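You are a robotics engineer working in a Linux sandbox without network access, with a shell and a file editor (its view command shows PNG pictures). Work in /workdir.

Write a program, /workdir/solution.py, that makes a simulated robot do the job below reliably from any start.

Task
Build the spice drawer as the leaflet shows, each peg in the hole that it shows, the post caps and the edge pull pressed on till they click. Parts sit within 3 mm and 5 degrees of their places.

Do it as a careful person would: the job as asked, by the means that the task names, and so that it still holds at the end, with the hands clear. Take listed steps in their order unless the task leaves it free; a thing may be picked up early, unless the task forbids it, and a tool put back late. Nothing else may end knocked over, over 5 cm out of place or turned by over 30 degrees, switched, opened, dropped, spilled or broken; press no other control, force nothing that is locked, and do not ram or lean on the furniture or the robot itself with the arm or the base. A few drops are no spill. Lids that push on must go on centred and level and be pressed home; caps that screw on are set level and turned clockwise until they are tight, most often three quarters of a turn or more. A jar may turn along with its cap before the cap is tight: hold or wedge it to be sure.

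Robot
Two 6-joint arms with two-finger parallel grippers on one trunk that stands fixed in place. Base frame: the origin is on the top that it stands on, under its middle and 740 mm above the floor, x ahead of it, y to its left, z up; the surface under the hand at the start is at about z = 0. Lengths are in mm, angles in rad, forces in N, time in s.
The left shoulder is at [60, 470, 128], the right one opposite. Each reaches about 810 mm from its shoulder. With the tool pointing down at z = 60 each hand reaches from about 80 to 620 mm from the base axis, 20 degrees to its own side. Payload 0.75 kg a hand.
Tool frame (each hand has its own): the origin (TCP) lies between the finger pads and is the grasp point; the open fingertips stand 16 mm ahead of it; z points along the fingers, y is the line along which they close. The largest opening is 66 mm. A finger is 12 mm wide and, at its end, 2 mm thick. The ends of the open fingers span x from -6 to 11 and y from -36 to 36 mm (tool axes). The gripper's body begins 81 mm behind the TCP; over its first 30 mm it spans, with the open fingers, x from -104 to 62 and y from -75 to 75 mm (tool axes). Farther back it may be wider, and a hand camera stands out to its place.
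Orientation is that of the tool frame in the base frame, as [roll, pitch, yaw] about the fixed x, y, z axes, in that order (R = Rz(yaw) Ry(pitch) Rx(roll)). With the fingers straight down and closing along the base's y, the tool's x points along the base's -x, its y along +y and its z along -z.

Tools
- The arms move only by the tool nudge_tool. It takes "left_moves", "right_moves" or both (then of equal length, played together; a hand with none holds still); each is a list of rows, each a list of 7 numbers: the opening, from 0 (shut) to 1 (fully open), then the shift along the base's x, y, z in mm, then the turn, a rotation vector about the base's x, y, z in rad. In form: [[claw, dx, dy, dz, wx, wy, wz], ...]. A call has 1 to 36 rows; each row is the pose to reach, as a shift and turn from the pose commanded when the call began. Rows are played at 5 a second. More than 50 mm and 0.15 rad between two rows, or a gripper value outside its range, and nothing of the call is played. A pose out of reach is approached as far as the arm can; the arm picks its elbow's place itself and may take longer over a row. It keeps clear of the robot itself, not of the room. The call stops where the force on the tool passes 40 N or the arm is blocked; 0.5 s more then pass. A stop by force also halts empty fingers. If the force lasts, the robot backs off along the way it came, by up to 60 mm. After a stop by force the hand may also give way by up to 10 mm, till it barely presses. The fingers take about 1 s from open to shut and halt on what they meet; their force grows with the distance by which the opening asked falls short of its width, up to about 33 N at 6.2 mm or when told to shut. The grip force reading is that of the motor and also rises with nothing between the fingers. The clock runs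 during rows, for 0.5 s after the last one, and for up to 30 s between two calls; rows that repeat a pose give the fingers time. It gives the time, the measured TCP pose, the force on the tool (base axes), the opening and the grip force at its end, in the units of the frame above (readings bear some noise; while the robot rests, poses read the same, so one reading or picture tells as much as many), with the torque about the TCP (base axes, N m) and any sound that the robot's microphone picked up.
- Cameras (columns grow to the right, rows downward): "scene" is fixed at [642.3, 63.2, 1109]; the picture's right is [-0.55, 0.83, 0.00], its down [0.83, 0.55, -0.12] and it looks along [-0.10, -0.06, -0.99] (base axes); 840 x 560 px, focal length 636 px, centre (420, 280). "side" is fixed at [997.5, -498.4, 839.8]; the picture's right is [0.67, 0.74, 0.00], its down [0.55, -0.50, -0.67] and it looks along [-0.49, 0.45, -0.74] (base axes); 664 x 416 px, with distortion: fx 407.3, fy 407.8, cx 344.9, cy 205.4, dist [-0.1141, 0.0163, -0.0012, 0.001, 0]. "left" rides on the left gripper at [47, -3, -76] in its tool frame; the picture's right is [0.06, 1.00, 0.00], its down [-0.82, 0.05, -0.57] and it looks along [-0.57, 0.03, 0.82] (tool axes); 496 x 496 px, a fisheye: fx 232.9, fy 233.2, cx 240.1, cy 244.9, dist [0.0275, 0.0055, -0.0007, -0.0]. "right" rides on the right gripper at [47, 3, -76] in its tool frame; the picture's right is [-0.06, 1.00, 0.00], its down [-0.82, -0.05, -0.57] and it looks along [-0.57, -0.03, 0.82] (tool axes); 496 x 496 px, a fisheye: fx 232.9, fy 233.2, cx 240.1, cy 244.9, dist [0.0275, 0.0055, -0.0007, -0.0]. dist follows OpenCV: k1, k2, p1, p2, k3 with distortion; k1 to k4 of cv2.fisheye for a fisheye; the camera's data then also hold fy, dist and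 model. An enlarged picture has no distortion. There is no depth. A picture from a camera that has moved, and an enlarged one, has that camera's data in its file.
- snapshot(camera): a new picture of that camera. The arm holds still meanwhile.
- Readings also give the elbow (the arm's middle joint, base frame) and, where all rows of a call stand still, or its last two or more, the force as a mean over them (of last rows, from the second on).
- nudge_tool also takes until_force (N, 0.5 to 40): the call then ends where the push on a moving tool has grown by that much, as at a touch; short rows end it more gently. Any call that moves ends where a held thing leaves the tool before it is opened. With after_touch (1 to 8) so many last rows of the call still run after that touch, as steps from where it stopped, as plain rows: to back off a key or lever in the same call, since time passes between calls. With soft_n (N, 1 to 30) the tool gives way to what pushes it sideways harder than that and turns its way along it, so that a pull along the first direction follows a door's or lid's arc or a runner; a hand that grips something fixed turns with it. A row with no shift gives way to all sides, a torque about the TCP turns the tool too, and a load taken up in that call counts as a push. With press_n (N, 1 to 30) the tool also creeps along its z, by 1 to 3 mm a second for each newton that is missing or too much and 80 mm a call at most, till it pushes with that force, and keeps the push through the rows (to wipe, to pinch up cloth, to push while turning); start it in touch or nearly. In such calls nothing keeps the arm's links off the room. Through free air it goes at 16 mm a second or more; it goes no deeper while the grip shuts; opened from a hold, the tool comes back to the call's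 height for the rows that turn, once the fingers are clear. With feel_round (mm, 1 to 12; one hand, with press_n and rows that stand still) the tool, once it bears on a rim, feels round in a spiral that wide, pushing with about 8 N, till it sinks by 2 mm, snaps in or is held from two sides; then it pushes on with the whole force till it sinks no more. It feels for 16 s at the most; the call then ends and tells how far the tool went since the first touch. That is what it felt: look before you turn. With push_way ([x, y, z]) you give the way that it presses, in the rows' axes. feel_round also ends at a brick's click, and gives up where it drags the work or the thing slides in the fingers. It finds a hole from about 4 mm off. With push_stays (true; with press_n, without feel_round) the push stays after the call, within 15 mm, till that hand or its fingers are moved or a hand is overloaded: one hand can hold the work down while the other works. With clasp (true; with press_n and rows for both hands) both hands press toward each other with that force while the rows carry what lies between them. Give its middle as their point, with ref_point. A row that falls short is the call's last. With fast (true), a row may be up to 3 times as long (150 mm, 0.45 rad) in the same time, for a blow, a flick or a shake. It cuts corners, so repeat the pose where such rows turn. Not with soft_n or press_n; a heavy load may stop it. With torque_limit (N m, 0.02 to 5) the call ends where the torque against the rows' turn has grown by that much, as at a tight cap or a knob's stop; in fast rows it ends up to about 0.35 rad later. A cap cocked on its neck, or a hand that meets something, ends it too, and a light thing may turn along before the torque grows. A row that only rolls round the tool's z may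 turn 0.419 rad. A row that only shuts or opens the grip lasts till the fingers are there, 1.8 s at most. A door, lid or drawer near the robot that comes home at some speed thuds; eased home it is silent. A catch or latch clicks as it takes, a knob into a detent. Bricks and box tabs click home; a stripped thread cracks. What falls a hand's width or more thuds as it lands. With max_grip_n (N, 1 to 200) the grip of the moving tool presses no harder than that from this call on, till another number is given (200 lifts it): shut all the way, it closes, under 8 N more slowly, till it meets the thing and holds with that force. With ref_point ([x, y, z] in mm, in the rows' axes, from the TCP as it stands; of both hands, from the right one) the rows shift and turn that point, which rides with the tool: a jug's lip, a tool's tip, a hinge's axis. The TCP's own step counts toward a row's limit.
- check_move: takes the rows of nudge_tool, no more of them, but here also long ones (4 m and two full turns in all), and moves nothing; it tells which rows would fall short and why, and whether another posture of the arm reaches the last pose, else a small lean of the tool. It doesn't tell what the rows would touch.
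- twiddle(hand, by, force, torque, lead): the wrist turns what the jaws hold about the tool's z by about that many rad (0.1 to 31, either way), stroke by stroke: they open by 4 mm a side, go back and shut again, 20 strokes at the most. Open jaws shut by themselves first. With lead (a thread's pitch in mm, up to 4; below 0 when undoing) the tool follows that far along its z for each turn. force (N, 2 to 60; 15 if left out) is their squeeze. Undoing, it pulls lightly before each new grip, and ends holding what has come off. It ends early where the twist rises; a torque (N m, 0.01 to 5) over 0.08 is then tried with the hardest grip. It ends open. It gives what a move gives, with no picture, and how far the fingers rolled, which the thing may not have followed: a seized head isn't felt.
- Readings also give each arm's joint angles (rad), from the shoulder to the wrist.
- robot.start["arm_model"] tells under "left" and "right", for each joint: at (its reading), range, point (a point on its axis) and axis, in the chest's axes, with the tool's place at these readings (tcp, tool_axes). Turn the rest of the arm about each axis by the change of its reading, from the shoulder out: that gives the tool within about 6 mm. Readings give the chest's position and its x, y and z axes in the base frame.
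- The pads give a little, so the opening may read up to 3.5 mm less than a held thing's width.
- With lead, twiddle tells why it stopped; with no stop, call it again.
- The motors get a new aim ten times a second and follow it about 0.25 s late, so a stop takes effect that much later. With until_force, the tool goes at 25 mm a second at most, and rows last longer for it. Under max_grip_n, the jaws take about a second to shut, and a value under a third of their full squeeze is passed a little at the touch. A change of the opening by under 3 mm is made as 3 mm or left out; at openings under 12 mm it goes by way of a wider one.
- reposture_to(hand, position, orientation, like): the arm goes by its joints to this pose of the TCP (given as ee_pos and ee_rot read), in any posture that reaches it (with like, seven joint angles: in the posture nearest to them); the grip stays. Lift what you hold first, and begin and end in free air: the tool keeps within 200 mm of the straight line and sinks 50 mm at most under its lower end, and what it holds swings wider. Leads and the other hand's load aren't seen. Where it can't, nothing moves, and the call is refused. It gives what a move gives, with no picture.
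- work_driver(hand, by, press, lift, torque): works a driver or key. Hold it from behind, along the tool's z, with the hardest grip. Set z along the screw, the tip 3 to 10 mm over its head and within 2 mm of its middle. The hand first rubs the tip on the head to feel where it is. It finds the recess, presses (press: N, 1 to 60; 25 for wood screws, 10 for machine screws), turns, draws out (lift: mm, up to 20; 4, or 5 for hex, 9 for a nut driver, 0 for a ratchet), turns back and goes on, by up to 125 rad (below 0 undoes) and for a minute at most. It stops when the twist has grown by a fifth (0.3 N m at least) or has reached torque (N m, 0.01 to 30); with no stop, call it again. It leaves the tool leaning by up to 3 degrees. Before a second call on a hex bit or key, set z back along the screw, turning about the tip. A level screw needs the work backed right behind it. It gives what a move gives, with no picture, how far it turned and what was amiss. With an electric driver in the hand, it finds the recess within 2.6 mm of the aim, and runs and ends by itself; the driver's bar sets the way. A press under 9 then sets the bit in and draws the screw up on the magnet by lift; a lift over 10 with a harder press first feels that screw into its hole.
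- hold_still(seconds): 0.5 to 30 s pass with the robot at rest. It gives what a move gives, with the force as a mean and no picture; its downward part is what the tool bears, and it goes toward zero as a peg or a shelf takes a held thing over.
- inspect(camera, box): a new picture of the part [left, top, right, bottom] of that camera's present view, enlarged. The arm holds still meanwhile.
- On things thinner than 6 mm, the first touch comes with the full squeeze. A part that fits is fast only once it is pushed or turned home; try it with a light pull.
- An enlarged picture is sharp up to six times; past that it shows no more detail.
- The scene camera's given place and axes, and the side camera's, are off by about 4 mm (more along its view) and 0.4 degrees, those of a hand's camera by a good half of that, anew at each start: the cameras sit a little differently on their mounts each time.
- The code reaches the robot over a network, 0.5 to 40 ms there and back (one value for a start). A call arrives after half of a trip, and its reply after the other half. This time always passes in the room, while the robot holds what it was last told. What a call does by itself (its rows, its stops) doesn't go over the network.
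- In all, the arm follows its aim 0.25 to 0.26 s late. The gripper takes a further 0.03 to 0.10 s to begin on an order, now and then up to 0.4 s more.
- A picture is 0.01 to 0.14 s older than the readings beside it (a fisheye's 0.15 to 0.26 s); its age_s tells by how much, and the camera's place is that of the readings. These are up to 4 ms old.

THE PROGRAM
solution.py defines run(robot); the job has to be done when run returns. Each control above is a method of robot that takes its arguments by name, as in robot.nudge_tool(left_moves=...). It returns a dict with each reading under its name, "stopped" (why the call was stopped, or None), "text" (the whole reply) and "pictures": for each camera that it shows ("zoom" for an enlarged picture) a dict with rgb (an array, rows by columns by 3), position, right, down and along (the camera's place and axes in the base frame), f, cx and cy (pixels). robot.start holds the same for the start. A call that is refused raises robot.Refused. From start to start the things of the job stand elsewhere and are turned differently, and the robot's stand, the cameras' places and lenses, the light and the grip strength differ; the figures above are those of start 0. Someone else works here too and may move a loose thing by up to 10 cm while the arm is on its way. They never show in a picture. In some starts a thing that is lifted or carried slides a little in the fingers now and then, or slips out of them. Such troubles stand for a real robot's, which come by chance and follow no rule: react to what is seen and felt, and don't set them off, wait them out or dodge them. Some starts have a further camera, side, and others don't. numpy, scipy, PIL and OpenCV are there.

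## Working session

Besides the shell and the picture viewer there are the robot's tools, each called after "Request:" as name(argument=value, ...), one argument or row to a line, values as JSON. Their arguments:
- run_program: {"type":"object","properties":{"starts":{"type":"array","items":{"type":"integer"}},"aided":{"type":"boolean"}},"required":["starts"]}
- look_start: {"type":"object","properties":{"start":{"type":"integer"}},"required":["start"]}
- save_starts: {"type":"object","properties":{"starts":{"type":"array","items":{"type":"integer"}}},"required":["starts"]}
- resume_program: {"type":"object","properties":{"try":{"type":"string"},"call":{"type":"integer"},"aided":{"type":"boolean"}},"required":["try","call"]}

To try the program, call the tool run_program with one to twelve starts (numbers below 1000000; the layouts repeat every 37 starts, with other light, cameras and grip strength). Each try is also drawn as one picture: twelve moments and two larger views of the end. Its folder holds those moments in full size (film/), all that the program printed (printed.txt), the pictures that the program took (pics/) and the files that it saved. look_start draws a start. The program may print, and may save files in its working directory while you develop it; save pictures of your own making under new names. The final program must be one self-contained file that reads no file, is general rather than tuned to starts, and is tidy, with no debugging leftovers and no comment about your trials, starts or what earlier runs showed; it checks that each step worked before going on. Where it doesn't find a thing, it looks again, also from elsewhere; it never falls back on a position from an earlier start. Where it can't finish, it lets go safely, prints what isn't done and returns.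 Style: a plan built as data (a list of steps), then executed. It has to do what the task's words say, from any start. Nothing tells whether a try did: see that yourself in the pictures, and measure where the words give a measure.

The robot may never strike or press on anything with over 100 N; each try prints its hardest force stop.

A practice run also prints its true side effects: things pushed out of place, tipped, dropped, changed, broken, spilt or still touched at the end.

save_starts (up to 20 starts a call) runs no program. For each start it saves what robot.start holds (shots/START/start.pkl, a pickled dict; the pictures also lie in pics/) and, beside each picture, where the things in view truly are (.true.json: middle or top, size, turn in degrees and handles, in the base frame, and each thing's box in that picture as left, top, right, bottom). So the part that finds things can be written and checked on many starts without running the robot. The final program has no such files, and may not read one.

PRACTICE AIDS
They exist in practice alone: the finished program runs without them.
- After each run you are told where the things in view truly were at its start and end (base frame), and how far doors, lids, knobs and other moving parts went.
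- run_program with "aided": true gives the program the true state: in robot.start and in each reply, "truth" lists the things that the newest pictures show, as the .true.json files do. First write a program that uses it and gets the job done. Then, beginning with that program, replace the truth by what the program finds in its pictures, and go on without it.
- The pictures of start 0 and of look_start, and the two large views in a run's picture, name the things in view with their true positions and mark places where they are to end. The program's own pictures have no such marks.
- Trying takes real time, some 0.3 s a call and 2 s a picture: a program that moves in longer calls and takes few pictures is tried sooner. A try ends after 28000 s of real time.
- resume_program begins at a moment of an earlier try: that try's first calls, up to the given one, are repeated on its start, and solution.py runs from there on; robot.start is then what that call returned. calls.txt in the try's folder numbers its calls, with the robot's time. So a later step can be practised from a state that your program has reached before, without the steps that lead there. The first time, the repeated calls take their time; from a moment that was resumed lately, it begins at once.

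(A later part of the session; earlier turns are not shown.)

```bash
cd /workdir && cat src/arm.py src/cell.py
```

```text
# ---------------------------------------------------------------- the arms

class Trouble(Exception):
    """A move or a check that didn't come out as it should."""


class Link:
    """The robot's controls, with the latest readings."""

    def __init__(self, robot):
        self.robot, self.now = robot, dict(robot.start)
        self.lenses = {camera: View(picture) for camera, picture in robot.start["pictures"].items()}

    def call(self, name, **arguments):
        try:
            reply = getattr(self.robot, name)(**arguments)
        except self.robot.Refused as refusal:
            raise Trouble(f"{name} was refused: {refusal}") from None
        self.now.update(reply)
        called(name, arguments, reply)  #dev
        return reply

    def picture(self, camera):
        return View(self.call("snapshot", camera=camera)["pictures"][camera])

    def close_up(self, camera, T, points, most=6.0):
        """An enlarged picture of the points, from the camera at T."""
        frame = self.lenses[camera].box_round(T, points, most)
        return View(self.call("inspect", camera=camera, box=[int(round(b)) for b in frame])["pictures"]["zoom"])


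class Arm:
    """One arm. Poses given to it are true ones: it learns how its readings err, and allows for its joints' sag and friction."""

    ERROR_SPREAD = np.r_[np.array([1.5, 1.0, 1.0, 3, 3, 4]) * DEG, 10, 10, 3, 0.4, 0.4, 0.6, np.full(3, 0.25 * DEG)]
    FRICTION = np.array([3.0, 9.0, 5.0, 2.0, 2.5, 1.5]) * 1e-3
    STIFFNESS = np.array([43.0, 265.0, 227.0, 78.0, 37.0, 10.0]) * 1e3

    def __init__(self, link, hand):
        self.link, self.hand = link, hand
        self.mount = inv(self.read_pose()) @ link.lenses[hand].T
        self.error, self.sightings, self.bias = np.zeros(15), [], SAME
        self.aim, self.meant, self.aim_known = self.read_joints(), self.read_joints(), False
        self.sag, self.lead, self.claw = np.zeros(6), np.zeros(6), 1.0
        self.load, self.said = None, ""

    def reading(self, name):
        return self.link.now[f"{self.hand}_{name}"]

    def read_pose(self):
        return pose(self.reading("ee_pos"), Rotation.from_euler("xyz", self.reading("ee_rot")).as_matrix())

    def read_joints(self):
        return joints(self.hand, self.read_pose())

    @property
    def width(self):
        return self.reading("width")

    def modelled(self, read, error):
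        return shifted(forward(self.hand, read + error[:6]), error[6:9])

    @property
    def T(self):
        """Where the tool truly is."""
        return self.bias @ self.modelled(self.read_joints(), self.error)

    @property
    def camera_in_tool(self):
        return self.mount @ small_pose(self.error[9:])

    @property
    def camera(self):
        return self.T @ self.camera_in_tool

    def joints_for(self, T):
        """What the joints read with the tool truly at T."""
        return joints(self.hand, shifted(inv(self.bias) @ T, -self.error[6:9])) - self.error[:6]

    def learn(self, camera, spread):
        """Takes in where the camera was seen to be, and fits the errors of the readings anew."""
        floor = np.diag(np.r_[0.5, 0.5, 0.5, np.full(3, 0.12 * DEG)] ** 2)
        self.sightings.append((self.read_joints(), inv(camera), np.linalg.cholesky(np.linalg.inv(spread + floor)).T))
        read, back, weight = (np.array(column) for column in zip(*self.sightings))

        def misses(error):
            D = back @ self.modelled(read, error) @ self.mount @ small_pose(error[9:])
            return np.einsum("nij,nj->ni", weight, np.c_[D[:, :3, 3], turn_vector(D[:, :3, :3])])

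        for _ in range(2):
            r = misses(self.error)
            J = np.stack([(misses(self.error + d) - r) * 1e3 for d in np.diag(self.ERROR_SPREAD * 1e-3)], -1)
            w = 1 / (1 + (r ** 2).sum(1) / 20) if len(r) > 4 else np.ones(len(r))
            H = np.einsum("n,nij,nik->jk", w, J, J) + np.eye(15)
            g = np.einsum("n,nij,ni->j", w, J, r) + self.error / self.ERROR_SPREAD
            self.error = self.error - np.linalg.solve(H, g) * self.ERROR_SPREAD

    def correct(self, camera):
        """Makes up, for moves nearby, what is left between the model and where the camera was seen to be."""
        self.bias = squared_up(camera @ inv(self.modelled(self.read_joints(), self.error) @ self.camera_in_tool))

    def rows(self, aims):
        start, poses = forward(self.hand, self.aim), forward(self.hand, np.array(aims))
        return np.c_[np.full(len(poses), self.claw), poses[:, :3, 3] - start[:3, 3], turn_vector(poses[:, :3, :3] @ start[:3, :3].T)].tolist()

    def lose_aim(self):
        """After a stop the robot takes the place where the arm stands for its aim."""
        self.aim, self.meant, self.lead, self.aim_known = self.read_joints(), self.read_joints(), np.zeros(6), False

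    def renew_aim(self):
        """In free air, gives the arm an aim that is known again."""
        if not self.aim_known:
            aim = self.read_joints() - self.sag
            T = forward(self.hand, aim)
            self.link.call("reposture_to", hand=self.hand, position=T[:3, 3].tolist(),
                           orientation=Rotation.from_matrix(T[:3, :3]).as_euler("xyz").tolist())
            self.aim, self.meant, self.aim_known = aim, self.read_joints(), True
            self.sag, self.lead = self.meant - aim, np.zeros(6)

    def play(self, aims, **options):
        """Sends joint aims, a row for each and more where they lie far apart; says whether they were played to the end."""
        steps, self.said = [], ""
        for last, aim in zip([self.aim] + list(aims), aims):
            distance, angle = gap(forward(self.hand, last), forward(self.hand, aim))
            steps += list(np.linspace(last, aim, int(max(distance / 42, angle / 0.13)) + 2)[1:])
        for first in range(0, len(steps), 36):
            reply = self.link.call("nudge_tool", **{self.hand + "_moves": self.rows(steps[first:first + 36])}, **options)
            self.said += reply["text"]
            if reply["stopped"]:
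                self.lose_aim()
                return False
            self.aim = steps[first:first + 36][-1]
        return True

    def aims_along(self, path):
        """Aims that lead each joint along the path by as much as its friction holds it back."""
        aims = []
        for q in path:
            self.lead = np.clip(self.lead + 4 * (q - self.meant), -self.FRICTION, self.FRICTION)
            self.meant = q
            aims.append(np.clip(q + self.lead - self.sag, JOINT_LOW, JOINT_HIGH))
        return aims

    def line(self, poses, speed):
        """Joint angles, a row apart, along straight lines from where the arm is meant to be through the poses."""
        way = [self.bias @ self.modelled(self.meant, self.error)]
        for goal in poses:
            start = way[-1]
            distance, angle = gap(start, goal)
            count = int(max(1, np.ceil(distance / speed), np.ceil(angle / min(0.12, speed / 150))))
            way += [blend(start, goal, (i + 1) / count) for i in range(count)]
        return self.joints_for(np.array(way[1:]))

    def glide(self, path):
        """Follows joint angles through free air, and learns the sag from where the arm comes to rest."""
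        start, aims = self.meant, self.aims_along(path)
        if not self.play(aims + aims[-1:]):
            raise Trouble(f"the {self.hand} arm met something")
        miss = self.read_joints() - self.meant
        log('   miss', self.hand[0], self.T[:3, 3] - (self.bias @ self.modelled(self.meant, self.error))[:3, 3], (miss * 1e3).round(), 'sag', (self.sag * 1e3).round())  #dev
        self.sag = self.sag + np.where(np.abs(self.meant - start) > 2 * self.FRICTION, 0.8, 0.4) * miss
        self.stand()

    def stand(self):
        """Takes the place where the arm stands for the one that is meant."""
        self.meant = self.read_joints()
        self.lead = np.clip(self.aim + self.sag - self.meant, -self.FRICTION, self.FRICTION)

    def go(self, *poses, speed=25.0):
        self.glide(self.line(poses, speed))

    def swing(self, *postures):
        """Goes through the joint angles, straight in joint space and easing at each."""
        path = [self.meant]
        for q in postures:
            count = int(np.abs((q - path[-1]) * [1, 1, 0.8, 0.6, 0.6, 0.6]).max() / 0.06) + 3
            path += list(path[-1] + (q - path[-1]) * (1 - np.cos(np.linspace(0, np.pi, count + 1)[1:, None])) / 2)
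        self.glide(path[1:])

    def bear(self, *poses, speed=3.0, rest=1):
        """Goes through poses at which the tool may be held back, so that it presses; says whether it ran to the end."""
        aims = self.aims_along(self.line(poses, speed))
        return self.play(aims + aims[-1:] * rest)

    def grip(self, width, rows=1):
        self.claw = min(1.0, width / 66)
        self.play([self.aim] * rows)


# ---------------------------------------------------------------- the robot among its things

TABLE = Blocks.of(box(-300, 1000, -1000, 1000, -100, 0))
ROBOT_FRAME = Blocks.of([box(-80, 90, -70, 70, 0, 1200), box(-80, 170, -330, 330, 0, 90)]
                        + [square(half, 0, top, 60, 470 * side) for side in (-1, 1) for half, top in ((112, 45), (60, 70))])
PARKED = {hand: joints(hand, tool_pose((300, 500 * side, 320), 0, 0.1)) for hand, side in SIDE.items()}
STANDING, LEANING, HELD = (4, 4, 1, 1, 1, 3), (1, 1, 0.5, 2.5, 2.5, 3), (3, 0.8, 3, 0.8, 4, 0.8)
SEEN = 0.45


class Thing:
    """A part or a fixture. Its pose is kept in the frame of the thing or arm that holds it."""

    def __init__(self, kind, T, holder=None):
        self.kind, self.fitted = kind, False
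        self.put(T, holder)

    def put(self, T, holder=None):
        self.holder, self.local = holder, squared_up(T if holder is None else inv(holder.T) @ T)

    @property
    def T(self):
        return self.local if self.holder is None else self.holder.T @ self.local

    @property
    def corners(self):
        return apply(self.T, self.kind.shape.corners)


class Cell:
    """The arms, the cameras, and what is known of the things on the table."""

    def __init__(self, robot):
        self.link = Link(robot)
        self.arms = {hand: Arm(self.link, hand) for hand in SIDE}
        self.scene = self.link.lenses["scene"].T
        self.things, self.board, self.wood, self.last_views = [], None, None, []
        self.random = np.random.default_rng(0)

    def add(self, kind, T, holder=None):
        self.things.append(Thing(kind, T, holder))
        return self.things[-1]

    # ---- keeping clear

    def obstacles(self, *but):
        standing = [t for t in self.things if t not in but and not isinstance(t.holder, Arm)]
        return Blocks.joined([TABLE, ROBOT_FRAME] + [t.kind.shape.blocks.at(t.T, t.kind.margin) for t in standing])

    @staticmethod
    def bulk(arm, read):
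        """The arm's links, hand and load with the joints at these readings."""
        tools = arm.modelled(read, arm.error)
        parts = [link_blocks(arm.hand, read + arm.error[:6]).at(SAME), hand_blocks(max(arm.width, 66 * arm.claw), margin=2).at(tools)]
        return Blocks.joined(parts + ([arm.load.kind.shape.blocks.at(tools @ arm.load.local)] if arm.load else []))

    def travel(self, arm, goal):
        """Takes an arm to a tool pose, or to joint readings, by a way that keeps clear of everything."""
        arm.renew_aim()
        arm.stand()
        arm.bias = SAME
        start, goal = arm.meant, goal if goal.ndim == 1 else arm.joints_for(goal)
        other = self.arms[OTHER[arm.hand]]
        fixed = Blocks.joined([self.obstacles(), self.bulk(other, other.read_joints())])
        ends = self.bulk(arm, np.array([start, goal]))
        tight = ends.clearance(fixed, 30.0)

        def shortfall(vias):
            stops = [start, *vias, goal]
            path = np.vstack([np.linspace(a, b, int(np.abs(b - a).max() / 0.04) + 2) for a, b in zip(stops, stops[1:])])
            if (path[:, 4] < min(0.25, start[4], goal[4])).any() or (path < JOINT_LOW).any() or (path > JOINT_HIGH).any():
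                return np.inf
            away = norm(forward(arm.hand, path)[:, None, :3, 3] - forward(arm.hand, np.array([start, goal]))[:, :3, 3])
            wanted = np.minimum(22, (tight - 3 + 0.12 * away).min(1))
            return (wanted - self.bulk(arm, path).clearance(fixed, 22.0)).max()

        best = (np.inf, [])
        for vias in self.detours(arm, start, goal):
            best = min(best, (shortfall(vias), vias), key=lambda way: way[0])
            if best[0] <= 0:
                break
        log('  travel', arm.hand[0], goal, 'vias', len(best[1]), 'short %.1f' % best[0], tight)  #dev
        if best[0] > 6:
            raise Trouble(f"no clear way for the {arm.hand} arm")
        arm.swing(*best[1], goal)

    def travel_near(self, arm, poses):
        """Travels to the first of the tool poses that is within reach and well clear, or else to the clearest."""
        arm.bias = SAME
        read = arm.joints_for(np.array(poses))
        room = self.bulk(arm, read).clearance(self.obstacles(), 15.0)
        self.travel(arm, read[np.argmax(room - 100 * np.isinf(awkwardness(read + arm.error[:6])))])

    def detours(self, arm, start, goal):
        """Lists of postures to pass on the way, the shortest first."""
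        def raised(q, height):
            up = arm.joints_for(shifted(arm.modelled(q, arm.error), UP * height))
            return up if np.isfinite(awkwardness(up)) else q - [0, height / norm(forward(arm.hand, q)[:2, 3] - SHOULDER[arm.hand][:2]), 0, 0, 0, 0]

        for first, last in sorted(itertools.product((0, 50, 100, 170), repeat=2), key=sum):
            yield [raised(q, height) for q, height in ((start, first), (goal, last)) if height]
        for _ in range(150):
            first, last = self.random.choice((0, 30, 80, 150), 2)
            middle = start + (goal - start) * self.random.uniform(0.2, 0.8, 6) + self.random.normal([0, -0.3, 0.1, 0, 0, 0], 0.25)
            yield [raised(start, first), middle, raised(goal, last)]

    def park(self, *arms):
        for arm in arms or self.arms.values():
            if np.abs(arm.read_joints() - PARKED[arm.hand]).max() > 0.1:
                self.travel(arm, PARKED[arm.hand])

    # ---- looking

    def sight(self, views, camera, free, used=(), arm=None):
        """Sets up a fit of the free things (each with its spread), helped by the used ones; all else only hides."""
        bodies = {}
        for thing in self.things:
            riding = arm is not None and thing.holder is arm
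            pivot = inv(thing.local) if isinstance(thing.holder, Arm) else SAME
            T = inv(arm.camera_in_tool) @ thing.local if riding else thing.T
            bodies[thing] = Body(thing.kind.shape, T, free.get(thing), thing in free or thing in used, pivot, riding)
        robot = []
        for a in self.arms.values():
            hand = Shape(finger_boxes(a.width + 1) + HAND_BODY[:1 if a is arm else None], spacing=1e3)
            robot.append(Body(hand, inv(a.camera_in_tool) if a is arm else a.T, used=False, riding=a is arm))
            if a is not arm:
                robot += [Body(shape, T, used=False) for shape, T in zip(LINKS, link_poses(a.hand, a.read_joints() + a.error[:6]))]
        return Sight(views, camera, list(bodies.values()) + robot), bodies

    def from_above(self, free, used=(), points=None, search=None):
        """Fits things in a close-up from the scene camera; gives their bodies, and leaves it to the caller to believe them."""
        view = self.link.close_up("scene", self.scene, np.vstack([t.corners for t in free]) if points is None else points)
        sight, bodies = self.sight([view], Body(None, self.scene), free, used)
        first = bodies[next(iter(free))]
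        if search is None:
            sight.refine((10, 6, 3, 2))
        else:
            sight.best_of(first, sight.search(first, search, view, [first], slack=3) + [first.T])
        shown('above', sight, bodies, free)  #dev
        return bodies

    def from_hand(self, arm, free, used, points, searches=()):
        """Fits things, and the camera itself if there are fixtures to go by, in pictures from a hand; gives their bodies."""
        wide, close = self.link.picture(arm.hand), self.link.close_up(arm.hand, arm.camera, points, 3.0)
        camera = Body(None, arm.camera, (2.5, 2.5, 2.5, 1, 1, 1) if used else None)
        sight, bodies = self.sight([wide], camera, free, used, arm)
        starts = [b.T.copy() for b in [camera] + sight.bodies if b.sigma is not None]
        if used:
            scenery = [b for b in bodies.values() if b.used and not b.riding]
            sight.only(camera, scenery, sight.search(camera, offset_grid((3, 3), (3, 3), 0, (2.5, 0.5), (2.5, 0.5), (1, 1)), wide, scenery, keep=2))
        for thing, offsets in searches:
            body = bodies[thing]
            sight.only(body, [body], sight.search(body, offsets, wide, [body], slack=1 if body.riding else 2, keep=4))
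        sight.views = [wide, close]
        sight.refine((5, 3, 2), starts)
        bodies[arm], self.last_views = camera, sight.views
        shown('hand ' + arm.hand, sight, bodies, free)  #dev
        return bodies

    @staticmethod
    def believe(bodies, things, arm=None):
        """Takes over fitted poses: first the camera's, if an arm is given, then those of the things."""
        if arm is not None and bodies[arm].sigma is not None:
            arm.correct(bodies[arm].T)
        for thing in things:
            thing.put(arm.camera @ bodies[thing].T if bodies[thing].riding else bodies[thing].T, thing.holder)
```

```bash
cd /workdir && cat src/carry.py src/work.py src/plan.py
```

```text
# ---------------------------------------------------------------- picking up, passing and carrying

LIFT = 32.0
NEARBY = offset_grid((6, 1), (6, 1), (4, 2), 0, 0, (2, 2))
SLID = offset_grid((5, 1), (1, 1), (5, 1), 0, (7.5, 1.5), 0)


def fixtures(cell):
    return [t for t in cell.things if t.kind in (BOTTOM_KIND, TRAY_KIND, RACK_KIND)]


def around(point, size):
    return np.asarray(point) + corners_of(square(size, -size, size))


def arrive(arm, T, start, tolerance):
    """Comes slowly from start to a tool pose, and once more with its miss made up if that is too large."""
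    aim = T
    for _ in range(3):
        arm.go(shifted(start, aim[:3, 3] - T[:3, 3]), speed=12)
        arm.go(aim, speed=5)
        miss = arm.T[:3, 3] - T[:3, 3]
        if (np.abs(miss @ T[:3, :3]) < tolerance).all():
            return
        aim = shifted(aim, -0.5 * miss)


def close_on(arm, part, grip):
    """Shuts the fingers on a part, whose faces then lie flat on the pads."""
    arm.grip(0, rows=2)
    log('  closed', arm.hand[0], arm.width, 'off', vec(inv(arm.T) @ part.T @ grip.G), 'F', arm.reading('grasp_force'))  #dev
    if not -4 < arm.width - grip.width < 2.5:
        arm.grip(grip.width + PICK_SPREAD)
        arm.stand()
        arm.go(arm.T @ at(0, 0, -STAND_OFF), speed=8)
        raise Trouble(f"the fingers didn't close on the {part.kind.name}")
    arm.stand()
    part.put(arm.T @ small_pose(as_vector(inv(arm.T) @ part.T @ grip.G) * (1, 0, 1, 0, 1, 0)) @ inv(grip.G), arm)
    arm.load, part.width = part, grip.width


def check_hold(arm):
    if arm.width < arm.load.width - 4:
        raise Trouble(f"the {arm.load.kind.name} slipped out of the fingers")


def pick_up(cell, part, grip):
    arm = cell.arms[grip.hand]
    arm.grip(grip.width + PICK_SPREAD)
    near = part.T @ grip.G @ at(0, 0, -STAND_OFF)
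    cell.travel_near(arm, [near @ at(0, 0, -40), shifted(near, 40 * UP), shifted(near @ at(0, 0, -15), 15 * UP), near])
    for look in range(2):
        bodies = cell.from_hand(arm, {part: (4, 4, 2, 2, 2, 2)}, fixtures(cell), around((part.T @ grip.G)[:3, 3], 35), [(part, NEARBY)] if look == 0 else ())
        if bodies[part].score < SEEN:
            raise Trouble(f"the {part.kind.name} isn't where it was")
        cell.believe(bodies, [part], arm)
        if look == 0:
            if part.kind in RIBBED_KINDS and turn_about_if_wrong(cell, part, cell.last_views, arm.camera, arm):
                raise Trouble(f"the {part.kind.name} stands the other way round")
            arm.go(part.T @ grip.G @ at(0, 0, -STAND_OFF), speed=12)
    arrive(arm, part.T @ grip.G, part.T @ grip.G @ at(0, 0, -20), (2.0, 2.5, 2.0))
    close_on(arm, part, grip)
    arm.go(shifted(arm.T, UP * LIFT), speed=6)
    check_hold(arm)


def look_at_load(cell, arm, used=(), free=None, points=None, search=SLID):
    """Measures how the part lies in the fingers, along with the used and the free things around it."""
    part = arm.load
    check_hold(arm)
    free = {part: HELD, **(free or {})}
    bodies = cell.from_hand(arm, free, used, around(arm.T[:3, 3], 30) if points is None else points, [(part, search)])
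    if bodies[part].score < SEEN:
        raise Trouble(f"the {part.kind.name} can't be made out in the fingers")
    cell.believe(bodies, [t for t in free if bodies[t].score > SEEN], arm)


def pass_over(cell, part, meeting, grip):
    giver, taker = part.holder, cell.arms[grip.hand]
    cell.travel(giver, meeting @ inv(part.local))
    look_at_load(cell, giver)
    taker.grip(grip.width + PASS_SPREAD)
    near = part.T @ grip.G @ at(0, 0, -STAND_OFF)
    cell.travel_near(taker, [near @ at(0, 0, -35), near @ at(0, 0, -15), near])
    for back in (STAND_OFF, 25):
        bodies = cell.from_hand(taker, {part: (5, 5, 5, 2, 2, 2)}, (), around((part.T @ grip.G)[:3, 3], 35),
                                [(part, offset_grid((8, 1), (8, 1), (8, 1), 0, 0, 0))] if back == STAND_OFF else ())
        check_hold(giver)
        if bodies[part].score < SEEN:
            raise Trouble(f"the {part.kind.name} can't be made out for the hand-over")
        taker.bias = squared_up(part.T @ inv(bodies[part].T) @ taker.bias)
        if back == STAND_OFF:
            taker.go(part.T @ grip.G @ at(0, 0, -STAND_OFF + 8), speed=12)
    arrive(taker, part.T @ grip.G, part.T @ grip.G @ at(0, 0, -20), (1.5, 2.5, 1.5))
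    width = part.width
    close_on(taker, part, grip)
    giver.grip(width + PASS_SPREAD, rows=2)
    giver.load = None
    giver.stand()
    giver.go(giver.T @ at(0, 0, -STAND_OFF - 15), speed=10)
    check_hold(taker)
    cell.park(giver)


def fetch(cell, step):
    """Picks up a part for the step and gets it into the hand that can fit it; gives that arm."""
    goal, spare = shifted(cell.board.T @ step.place, UP * step.drop), [t for t in cell.things if t.kind is step.kind and not t.fitted]
    ends = {hand: grips_at(hand, step.kind, goal, step.entry + 14 - step.drop, RELEASE_SPREAD, cell.obstacles(), step.kind.blindness()) for hand in SIDE}
    routes = []
    for part in spare:
        obstacles = cell.obstacles(part)
        route = best_route(step.kind, {hand: grips_at(hand, step.kind, part.T, LIFT, PICK_SPREAD, obstacles) for hand in SIDE}, ends, obstacles)
        if route:
            routes.append((route, part))
            if route.cost < 1:
                break
    if not routes:
        raise Trouble(f"no way to get a {step.kind.name} to its place")
    route, part = min(routes, key=lambda r: r[0].cost)
    log(' route %.1f' % route.cost, part.T[:3, 3], [(g.hand[0], g.G[:3, 3], 'h%.0f p%.2f r%d' % (np.arctan2(g.G[1, 2], g.G[0, 2]) / DEG, np.arccos(-g.G[2, 2]), g.G[2, 0] > 0)) for g in route.grips])  #dev
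    cell.park(cell.arms[OTHER[route.grips[0].hand]])
    pick_up(cell, part, route.grips[0])
    for meeting, grip in zip(route.meetings, route.grips[1:]):
        pass_over(cell, part, meeting, grip)
    return part.holder


# ---------------------------------------------------------------- fitting the parts

@dataclass
class Step:
    """One part to fit: its place on the drawer bottom, the height over it at which it first touches, and how it goes in."""
    number: int
    kind: Kind
    place: np.ndarray
    entry: float
    how: object
    drop: float = 0.0


class Fitting:
    """An arm with a part, over the place where the part belongs."""

    def __init__(self, cell, arm, step):
        self.cell, self.arm, self.step, self.part = cell, arm, step, arm.load
        places = step.place @ step.kind.turns
        tools = shifted(cell.board.T @ places, UP * step.drop) @ inv(self.part.local)
        cost = access_cost(arm.hand, tools, self.part.width, step.entry + 14 - step.drop, RELEASE_SPREAD, cell.obstacles())
        self.place = places[np.argmin(np.minimum(cost, 50 + np.minimum(reach_cost(arm.hand, tools, 0), 50)))]
        cell.travel_near(arm, [self.tool(step.entry + extra) for extra in (45, 32, 20, 14)])

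    @property
    def goal(self):
        return self.cell.board.T @ self.place

    def tool(self, height, shift=(0, 0)):
        """The tool pose that puts the part so high over its place."""
        return self.goal @ at(*shift, height) @ inv(self.part.local)

    def where(self, point=(0, 0, 0)):
        """How far a point of the part is from where it belongs, in the axes of its place."""
        return apply(inv(self.goal) @ self.part.T, point) - point

    def look(self, nose, free=None, search=SLID):
        points = np.vstack([around(apply(self.part.T, nose), 22), around(apply(self.goal, np.add(nose, UP * self.step.entry)), 22)])
        look_at_load(self.cell, self.arm, [self.cell.board], free, points, search)
        log('  look', self.where(nose), 'tilt', vec(inv(self.goal) @ self.part.T)[3:])  #dev

    def let_go(self):
        arm, part = self.arm, self.part
        part.put(self.goal, self.cell.board)
        arm.stand()
        arm.aim = arm.aim
        arm.play(arm.aims_along([arm.meant] * 2))
        arm.grip(part.width + RELEASE_SPREAD, rows=2)
        arm.load, part.fitted = None, True
        arm.stand()
        arm.go(arm.T @ at(0, 0, -STAND_OFF), speed=7)


def state(job, tag, nose=(0, 0, 0)):  #dev
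    log('  ', tag, job.where(nose), 'F', np.array(job.arm.reading('wrist_force')), 'lag', ((job.arm.meant - job.arm.read_joints()) * 1e3).round())  #dev


def push_in(job):
    """Pegs and posts: lowers the pin into its hole, rubbing about till it finds it."""
    arm, entry = job.arm, job.step.entry
    nose = (0, 0, -entry)
    arm.go(job.tool(entry + 16), speed=8)
    job.look(nose)
    arm.go(job.tool(entry + 9), speed=4)
    state(job, 'over', nose)
    arm.go(job.tool(entry + 3), speed=2)
    state(job, 'near', nose)
    arm.bear(job.tool(entry - 7), speed=2)
    state(job, 'down', nose)
    for size in (3, 5, 7, 9, 12):
        if job.where(nose)[2] < entry - 3.5:
            break
        turns = np.arange(0, 2 * np.pi + 0.1, np.pi / 8)
        arm.bear(*[job.tool(entry - 7, size * np.array([np.cos(a), np.sin(a)])) for a in turns], job.tool(entry - 7), speed=3)
        state(job, 'rub %d' % size, nose)
    arm.bear(job.tool(-6), speed=3)
    state(job, 'home', nose)
    job.look(nose)
    if job.where(nose)[2] > 2:
        raise Trouble("didn't go in")
    job.let_go()


def plan(holes):
    corners = [(-108, 128, 180), (-108, -128, -90), (108, 128, 90), (108, -128, 0)]
    return ([Step(2, PEG_KIND, at(x, y), 12, push_in) for x, y in holes]
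            + [Step(3, POST_KIND, at(x, y, 0, degrees), 14, push_in) for x, y, degrees in corners])


# ---------------------------------------------------------------- choosing grips and hand-overs

PICK_SPREAD, PASS_SPREAD, RELEASE_SPREAD, STAND_OFF, HAND_OVER_COST = 20.0, 20.0, 9.0, 45.0, 2.5
OTHER = {"left": "right", "right": "left"}


@dataclass
class Grips:
    """Grips of one hand on a part: tool poses in the part's frame, widths and costs."""
    hand: str
    G: np.ndarray
    width: np.ndarray
    cost: np.ndarray

    def __getitem__(self, some):
        return Grips(self.hand, self.G[some], self.width[some], self.cost[some])

    def sample(self, count):
        """The best few and an even spread of the others that can be used."""
        order = np.argsort(self.cost)[:np.isfinite(self.cost).sum()]
        return self[order[np.unique((np.linspace(0, 1, count) ** 1.5 * (len(order) - 1)).astype(int))] if len(order) else order]


@dataclass
class Route:
    """The grips by which a part travels, and its poses where one hand passes it to the next."""
    cost: float
    grips: list
    meetings: list


def reach_cost(hand, tools, rise):
    """The worst awkwardness at a grip, backed off from it, and lifted with the part."""
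    return np.max([awkwardness(joints(hand, T)) for T in (tools, tools @ at(0, 0, -STAND_OFF), shifted(tools, UP * rise))], 0)


def tightness(tools, widths, spread, obstacles):
    """A cost for how near the hand comes to the obstacles on its way to a grip; infinite if it touches."""
    room = np.full(len(tools), 8.0)
    for width, back in itertools.product(np.unique(widths), (0, 0.4, 1)):
        some = (widths == width) & (room > 1)
        if some.any():
            hand = hand_blocks(min(66, width + spread), width).at(tools[some] @ at(0, 0, -back * STAND_OFF))
            room[some] = np.minimum(room[some], hand.clearance(obstacles, 8.0))
    return np.where(room > 1, 1.5 * ramp(room, 8, 1) ** 2, np.inf)


def access_cost(hand, tools, width, rise, spread, obstacles):
    """What it costs a hand to work at each of the tool poses."""
    cost, width = np.full(tools.shape[:-2], np.inf), np.broadcast_to(width, tools.shape[:-2])
    some = tools[..., 2, 2] < 0.1
    cost[some] = reach_cost(hand, tools[some], rise)
    some = np.isfinite(cost)
    cost[some] += tightness(tools[some], width[some], spread, obstacles)
    some = np.isfinite(cost)
    cost[some] += 2 / np.maximum(ramp(link_blocks(hand, joints(hand, tools[some])).clearance(obstacles, 20.0), 4, 20), 1e-9) - 2
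    return np.where(cost < 50, cost, np.inf)


def grips_at(hand, kind, T, rise, spread, obstacles, extra=0.0):
    """All of a hand's grips on a part at T: one row for each turn that leaves the part the same."""
    G, width, weakness = kind.grips
    G = kind.turns[:, None] @ G
    return Grips(hand, G, np.broadcast_to(width, G.shape[:2]), access_cost(hand, T @ G, width, rise, spread, obstacles) + weakness + extra)


def meeting_tools(hand):
    """Poses over the middle of the table at which a hand can comfortably hold a part out."""
    grid = np.meshgrid((370, 430, 490), (-70, 0, 70), (200, 250), np.arange(-135, 16, 15) * DEG * SIDE[hand],
                       np.arange(0, 1.7, 0.2), np.arange(-150, 151, 30) * DEG)
    x, y, z, heading, pitch, roll = (a.ravel() for a in grid)
    tools = tool_pose(np.c_[x, y, z], heading, pitch) @ rot_z(roll)
    cost = reach_cost(hand, tools, 0) + (z - 200) / 500
    return tools[cost < 1.2], cost[cost < 1.2]


def fitting_pairs(givers, takers, count):
    """The cheapest pairs of grips with which two hands can hold a part at once, as (cost, giver, taker)."""
    depths, radii = np.array([12, 2, -15, -45, -95, -150]), np.array([5, 7, 9, 14, 25, 35])
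    spines = [g.G[:, None, :3, 3] + depths[:, None] * g.G[:, None, :3, 2] for g in (givers, takers)]
    cost = givers.cost[:, None] + takers.cost
    for i, j in itertools.product(range(len(depths)), repeat=2):
        cost[norm(spines[0][:, None, i] - spines[1][:, j]) < radii[i] + radii[j]] = np.inf
    order, pairs = np.argsort(cost, None)[:np.isfinite(cost).sum()], []
    hand = hand_blocks(givers.width.max() + PASS_SPREAD, min(givers.width.min(), takers.width.min()))
    for first in range(0, min(len(order), 30000), 1000):
        a, b = np.unravel_index(order[first:first + 1000], cost.shape)
        between = inv(givers.G[a]) @ takers.G[b]
        room = hand.at(between).clearance(hand)
        some = room > 2.5
        for T in (between @ at(0, 0, -30), at(0, 0, 30) @ between):
            room[some] = np.minimum(room[some], hand.at(T[some]).clearance(hand))
        pairs += [(cost[i, j] + ramp(r, 10, 2.5) ** 2, i, j) for i, j, r in zip(a, b, room) if r > 2.5]
        if len(pairs) > 5 * count:
            break
    return [(c, givers[i], takers[j]) for c, i, j in sorted(pairs)[:5 * count:5]]


def hand_overs(kind, givers, takers, obstacles):
    """Routes from one of the givers' grips to one of the takers', cheapest first."""
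    if not len(givers.G) or not len(takers.G):
        return []
    tools, ease = meeting_tools(givers.hand)
    routes = []
    for cost, giver, taker in fitting_pairs(givers, takers, 24):
        parts = tools @ inv(giver.G)
        total = ease + reach_cost(taker.hand, parts @ taker.G, 0)
        best = np.argsort(total)[:60:4]
        sides = [Blocks.joined([hand_blocks(g.width + PASS_SPREAD).at(parts[best] @ g.G @ at(0, 0, -back)) for back in (0, STAND_OFF)]
                               + [link_blocks(g.hand, joints(g.hand, parts[best] @ g.G))]) for g in (giver, taker)]
        room = Blocks.joined(sides + [kind.shape.blocks.at(parts[best])]).clearance(obstacles, 25.0)
        best = best[(room >= 25) & np.isfinite(total[best])]
        if len(best):
            routes.append(Route(cost + total[best[0]] + HAND_OVER_COST, [giver, taker], [parts[best[0]]]))
    return sorted(routes, key=lambda r: r.cost)


def best_route(kind, starts, ends, obstacles):
    """The cheapest way from a grip in starts to one in ends (for each hand, as grips_at gives them), or None."""
    columns, routes, givers, takers = np.arange(len(kind.grips[0])), [], {}, {}
    for hand in SIDE:
        first = starts[hand][starts[hand].cost.argmin(0), columns]
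        last = ends[hand].cost.min(0)
        i = (first.cost + last).argmin()
        routes.append(Route(first.cost[i] + last[i], [first[i]], []))
        givers[hand] = first.sample(220)
        plain = Grips(hand, kind.grips[0], kind.grips[1], last).sample(220)
        turns = kind.turns[::max(1, len(kind.turns) // 8)]
        takers[hand] = Grips(hand, (turns[:, None] @ plain.G).reshape(-1, 4, 4), np.tile(plain.width, len(turns)), np.tile(plain.cost, len(turns)))
    for hand in SIDE:
        least = givers[hand].cost.min(initial=np.inf) + takers[OTHER[hand]].cost.min(initial=np.inf) + HAND_OVER_COST
        if least < min(r.cost for r in routes):
            routes += hand_overs(kind, givers[hand], takers[OTHER[hand]], obstacles)[:1]
    for hand in SIDE:
        if np.isinf(min(r.cost for r in routes)):
            for second in hand_overs(kind, Grips(OTHER[hand], *kind.grips).sample(300), takers[hand], obstacles)[:12]:
                routes += [Route(first.cost + second.cost, first.grips + second.grips[1:], first.meetings + second.meetings)
                           for first in hand_overs(kind, givers[hand], second.grips[0][None], obstacles)[:1]]
    route = min(routes, key=lambda r: r.cost)
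    return route if np.isfinite(route.cost) else None
```

```bash
cd /workdir && tail -n +129 runs/020_start0/log.txt | cut -c1-220
```

```text
   miss l [-1.7 -0.8  2.2] [-4. -4. -1.  4.  6. -6.] sag [ 3. 23. 14.  1. -3.  1.]
   over [-1.8 -0.3 23.2] F [-4.3  3.2 -0.4] lag [0. 0. 0. 0. 0. 0.]
   miss l [-0.6 -3.   2.2] [-4. -0. -5. -2. -2. -4.] sag [ 1. 19. 13.  4.  2. -4.]
   near [-1.2 -3.1 17.2] F [-0.2 -0.9  1.4] lag [0. 0. 0. 0. 0. 0.]
   down [ 0.3 -1.9  7.7] F [-0.4  0.1  2.2] lag [ 2.  6. -6.  0. 12. -7.]
   home [ 0.4 -2.3 -1.7] F [-1.8  0.2  5.8] lag [ 1.  5.  3.  2.  3. -8.]
  #34 hand left drawer 0.84/180 peg 0.57/81 [-0.4 -0.   0.1  0.1 -0.3 -0. ] cam [ 0.4 -0.6  0.4 -0.  -0.2 -0.4]
  look [ 0.4 -3.1 -2.4] tilt [-1.  -0.1 -0.4]
   miss l [-2.  -1.7 -5.2] [-4. 11. -5.  1.  7. -0.] sag [-0. 19.  9.  3.  0. -8.]
  travel l [ 0.1 -0.4  1.7 -0.   1.8  0.1] vias 0 short 0.0 [ 1.3 30. ]
   miss l [-5.  -0.7  5.5] [ -1. -28.   4.   1.  -5.  12.] sag [-2. 28.  5.  3.  6. -8.]
  #35 above drawer 0.88/520 [ 0.  -0.1 -0.   0.   0.   0. ]
== checkpoint 03 call 117 robot time 199.2 real 175 cpu 20
STEP 3 peg [66. 30.]
 route 1.5 [307.6 245.3  11.6] [('l', array([ 0. ,  3.7, 46.8]), 'h-90 p0.65 r0')]
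  travel l [-0.2 -0.2  2.3 -0.7  1.1  1.8] vias 0 short 0.0 [30. 30.]
   miss l [ 2.8  1.6 -1.5] [  5.   7.  -3.   3.  -7. -14.] sag [-3.  6.  9.  4.  2.  2.]
  #36 hand left drawer 0.88/41 rack 0.63/47 tray 0.95/126 peg 0.71/269 [-0.   0.  -0.5  1.6 -0.2  0. ] cam [-1.6 -0.8 -0.5 -0.2 -0.3 -0.3]
   miss l [-0.   0.4 -0.3] [ 4.  4. -2. -1.  6.  9.] sag [ 1. 11.  7.  6. -3. -9.]
  #37 hand left drawer 0.83/51 rack 0.66/126 tray 0.93/104 peg 0.72/268 [ 0.4  0.6 -0.3  0.6  0.3 -0. ] cam [ 0.5  0.2  0.   0.3 -0.  -0.3]
   miss l [-0.2  0.5  0. ] [ 0. -4.  4. -2. -5.  2.] sag [ 4. 14.  5.  5.  2. -5.]
   miss l [-0.2  0.  -0.6] [-0.  1.  2. -4. -3.  7.] sag [ 4. 11.  9.  4. -2. -4.]
  closed l 16.4 off [-0.2  0.4 -1.2 -0.1  0.  -0.3] F 32.6
   miss l [-3.5 -0.6  0.5] [-4. -4.  3.  1.  9. 10.] sag [ 4. 11. 10.  0. -5.  2.]
  travel l [-0.8  0.8  0.8 -0.   0.9  0.1] vias 2 short 0.0 [30. 30.]
   miss l [ -0.6  -0.4 -11.4] [ -1.  18.  -2.  -0.   2. -16.] sag [ 2.  8. 12.  1.  2. 10.]
   miss l [ 0.1 -1.3  1.7] [ -1.   5. -15.  -1.  11.  -3.] sag [ 2. 22. 11.  1.  4. -3.]
  #38 hand left drawer 0.92/279 peg 0.74/189 [-1.2  0.2 -1.1 -0.1  2.6  0.1] cam [-0.3  0.   0.2 -0.2  0.   0.1]
  look [-0.8  0.7 31.5] tilt [ 2.4 -0.1  0.1]
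   miss l [-2.6 -0.5 -8.6] [-2.  7. 13. -9. -9.  9.] sag [ 1. 24. -1.  1. 13. -5.]
   over [-2.4  2.  12.4] F [ 4.4 -5.4 -1.2] lag [0. 0. 0. 0. 0. 0.]
   miss l [-0.1 -0.4  0.5] [-2.  1. -5. 10.  5. -1.] sag [ 0. 29.  9. -6.  5.  2.]
   near [ 0.1 -0.1 15.5] F [ 0.1  0.  -2.1] lag [0. 0. 0. 0. 0. 0.]
   down [ 0.  -2.3 11.9] F [-0.4  0.2  4. ] lag [ 2.  9.  1. -7.  6.  5.]
   rub 3 [ 0.3 -2.   8. ] F [ 2.7 -2.9 -0.6] lag [-1. -0.  7.  2.  0.  0.]
   home [-0.1 -2.3  1.2] F [0.4 0.1 1.9] lag [-1. 10. -2.  5.  8. -0.]
  #39 hand left drawer 0.91/231 peg 0.80/190 [-0.8  0.1  0.2 -0.   4.9  0. ] cam [-0.6  0.3  0.   0.1  0.1 -0.1]
  look [-0.4  1.7  1.6] tilt [4.  0.2 0.2]
   miss l [-1.  -0.8 -0.2] [ -0.  -3.   8. -10. -11.   8.] sag [-0. 30.  7.  2.  9.  1.]
  travel l [ 0.1 -0.4  1.7 -0.   1.8  0.1] vias 0 short 0.0 [17.6 30. ]
   miss l [-4.7  1.   6.8] [  1. -26.  -2.   8.  -2.  -6.] sag [-1. 27. 14. -6.  0.  8.]
  #40 above drawer 0.89/507 [-0.   0.1  0.   0.   0.  -0. ]
== checkpoint 04 call 144 robot time 244.2 real 216 cpu 22
STEP 4 post [-108.  128.]
 route 0.0 [404.9 192.6  18.9] [('l', array([-0. , -1.6, 37.8]), 'h90 p0.26 r0')]
  travel l [-0.8  0.5  1.2  0.2  1.6 -2.4] vias 0 short 0.0 [30.  25.8]
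   miss l [ 1.5 -0.3 -4.2] [ 2.  9. -0. -1. -6. -0.] sag [-0.  6. 12. -0. -1.  3.]
  #41 hand left drawer 0.93/85 tray 0.95/351 post 0.94/277 [ 0.1  2.2 -1.4  0.9 -0.3  0. ] cam [ 0.1 -0.7 -0.5  0.2 -0.  -0. ]
   miss l [-1.4 -0.6 -2.8] [-2.  6.  1. -2.  1.  1.] sag [ 2. 14. 12. -1. -6.  3.]
  #42 hand left drawer 0.93/72 tray 0.96/343 post 0.93/281 [-0.  -0.8  0.2 -0.5 -0.  -0. ] cam [ 1.2 -0.1 -0.4 -0.1 -0.   0.4]
   miss l [-0.3 -1.3  0.9] [-3.  0. -4.  1.  3.  2.] sag [-0. 16. 13. -3. -5.  4.]
   miss l [-0.5  0.5 -1.5] [-1. -1.  7.  2. -6. -2.] sag [-3. 16. 10. -2. -3.  5.]
  closed l 21.1 off [ 0.4 -0.3 -2.8  0.   0.2  0.1] F 33.0
   miss l [-0.4  0.6 -2.6] [-0.  8. -3.  1.  6. -5.] sag [-3. 16. 15. -2. -8.  4.]
  travel l [-0.8  0.4  1.5 -0.2  1.1  0.9] vias 0 short 0.0 [14.6 30. ]
   miss l [1.4 1.7 0.2] [ 2. -1.  0.  7.  1. -7.] sag [-3. 22. 13. -1. -4. -1.]
   miss l [2.5 0.6 4.4] [ 3. -7. -4.  4.  1. -4.] sag [-2. 21. 13.  4. -3. -6.]
  #43 hand left drawer 0.85/264 post 0.89/305 [ 1.2  0.1 -1.4 -0.2  0.2  0.2] cam [-0.5  1.3  0.9  0.2 -0.2  0. ]
  look [-2.5 -0.9 35.7] tilt [-0.1  0.6  0. ]
   miss l [-1.6 -0.8 -0.5] [  0.   0.   3. -12.  -0.  15.] sag [-1. 16. 10.  7. -2. -9.]
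   over [ 1.9  1.1 22.5] F [ 0.  -0.2  0.4] lag [0. 0. 0. 0. 0. 0.]
   miss l [0.1 0.2 0.7] [ 0.  1. -4.  2.  7.  2.] sag [-1. 16. 12. -2. -3.  3.]
   near [-0.  -0.4 17.7] F [-0.4  0.5  0.8] lag [0. 0. 0. 0. 0. 0.]
   down [-0.3  0.4  6.9] F [ 0.5 -1.2  0.8] lag [-1. -2.  3.  2. -1.  2.]
   home [-0.2  0.8  0. ] F [-1.9  2.3 11.4] lag [ -0.   9.   7.   0. -13.   6.]
  #44 hand left drawer 0.85/133 post 0.94/242 [-0.  -0.  -0.   0.  -0.   0.1] cam [ 0.1 -0.1  0.2  0.  -0.1 -0. ]
  look [-0.1  0.9 -0.1] tilt [ 0.2 -0.1  0. ]
   miss l [ 0.2 -0.4 -3.1] [ 0. 10. -7. -0.  6.  2.] sag [-1. 16. 10. -1.  3.  5.]
  travel l [ 0.1 -0.4  1.7 -0.   1.8  0.1] vias 0 short 0.0 [ 3.2 30. ]
   miss l [-4.   0.3  4.4] [ -1. -25.   5.   5.  -7.  -2.] sag [-1. 25.  5. -1.  8.  6.]
  #45 above drawer 0.90/482 [ 0.  -0.1 -0.   0.   0.   0. ]
== checkpoint 05 call 171 robot time 288.5 real 262 cpu 23
STEP 5 post [-108. -128.]
 route 2.5 [404.  300.3  18.9] [('l', array([-5.2,  0. , 75. ]), 'h0 p1.05 r0')]
  travel l [-1.1 -0.3  2.6  1.4  0.9 -2.1] vias 0 short 0.0 [30. 30.]
   miss l [-0.1  1.  -2.8] [ 1.  9. -1. -7.  2. -6.] sag [-2.  5.  9.  3.  2.  5.]
  #46 hand left drawer 0.85/63 tray 0.82/209 post 0.87/485 [ 2.3 -0.2 -0.2  0.2  0.1 -0.8] cam [-1.  -0.1 -0.2  0.3 -0.4  0. ]
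   miss l [-1.4 -0.8 -1.3] [-3. -0.  1. -7. -4.  4.] sag [-1. 12.  9. -2.  3. -0.]
  #47 hand left drawer 0.86/66 tray 0.87/222 post 0.83/513 [-0.9  0.1 -0.2 -0.   0.8 -0.7] cam [ 0.3 -0.  -1.1 -0.   0.2  0. ]
   miss l [-0.  -0.8 -0.7] [ -1.   3.   1.  10.   0. -13.] sag [-3. 11. 10. -8. -1.  3.]
   miss l [ 0.1  0.4 -0.1] [  5.  -3.  -1.  -7. -10.  17.] sag [-4. 14. 11. -0. -0. -7.]
  closed l 20.8 off [ 0.5 -0.4 -0.9 -0.  -0.3  0. ] F 32.6
   miss l [-1.2  1.   0.4] [-1. -6.  4. -5.  2. -6.] sag [-1. 11. 10. -6. -8.  6.]
  travel l [-1.   0.8  1.  -0.9  0.7  1.2] vias 1 short 0.0 [17.4 30. ]
   miss l [  2.2   2.9 -11.8] [ 4. 12.  1. 23.  9. -8.] sag [ -1.   7.  13. -10.  -7.   2.]
   miss l [ 0.4 -0.5 -1.4] [-1.  3. -2.  4. -4. -6.] sag [ 2. 17. 14.  8.  0. -5.]
  #48 hand left drawer 0.90/234 post 0.89/538 [ 0.7 -0.  -2.2 -0.3 -1.2 -0.3] cam [ 1.2  1.5 -1.9 -1.1 -0.   0.1]
  look [-0.5  1.7 32.3] tilt [ 0.  -2.1  0.7]
   miss l [-1.2  0.2 -2.1] [  0.   1.   6. -12.   0.  18.] sag [  2.  18.  12.  11.  -3. -10.]
   over [-0.1 -1.  20.9] F [-3.7  4.9 -0.6] lag [0. 0. 0. 0. 0. 0.]
   miss l [-1.2 -0.6 -0.8] [-0.  4. -4. -5.  6.  3.] sag [ 2. 18. 17.  2. -3.  5.]
   near [ 0.7 -1.5 16.2] F [-0.4  2.1  1.1] lag [0. 0. 0. 0. 0. 0.]
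   down [ 4.5  1.2 16. ] F [0.8 0.  6.7] lag [ 0.  5.  7. 18.  8. -4.]
   rub 3 [ 4.6  0.8 15.9] F [ 2.9 -5.5  2.7] lag [ 2.  5.  9. 11.  7.  2.]
   rub 5 [1.7 0.3 5.2] F [ 3.8 -5.4 -0.1] lag [ 1. -9. 10. -3.  2. 11.]
   home [2.7 0.4 3.4] F [-1.8  5.4  7.3] lag [-2.  7. 10.  9. -6.  7.]
  #49 hand left drawer 0.88/140 post 0.90/518 [-0.4  0.2  0.1  0.3  2.8  0.1] cam [-0.2  0.  -0.   0.   0.1 -0. ]
  look [-1.4  0.4  3.7] tilt [-0.5  1.8 -0. ]
Traceback (most recent call last):
  File "solution.py", line 1832, in run
    step.how(Fitting(cell,arm,step)); cell.park(arm)
    ~~~~~~~~^^^^^^^^^^^^^^^^^^^^^^^^
  File "solution.py", line 1762, in push_in
    raise Trouble("didn't go in")
<run_path>.Trouble: didn't go in
```

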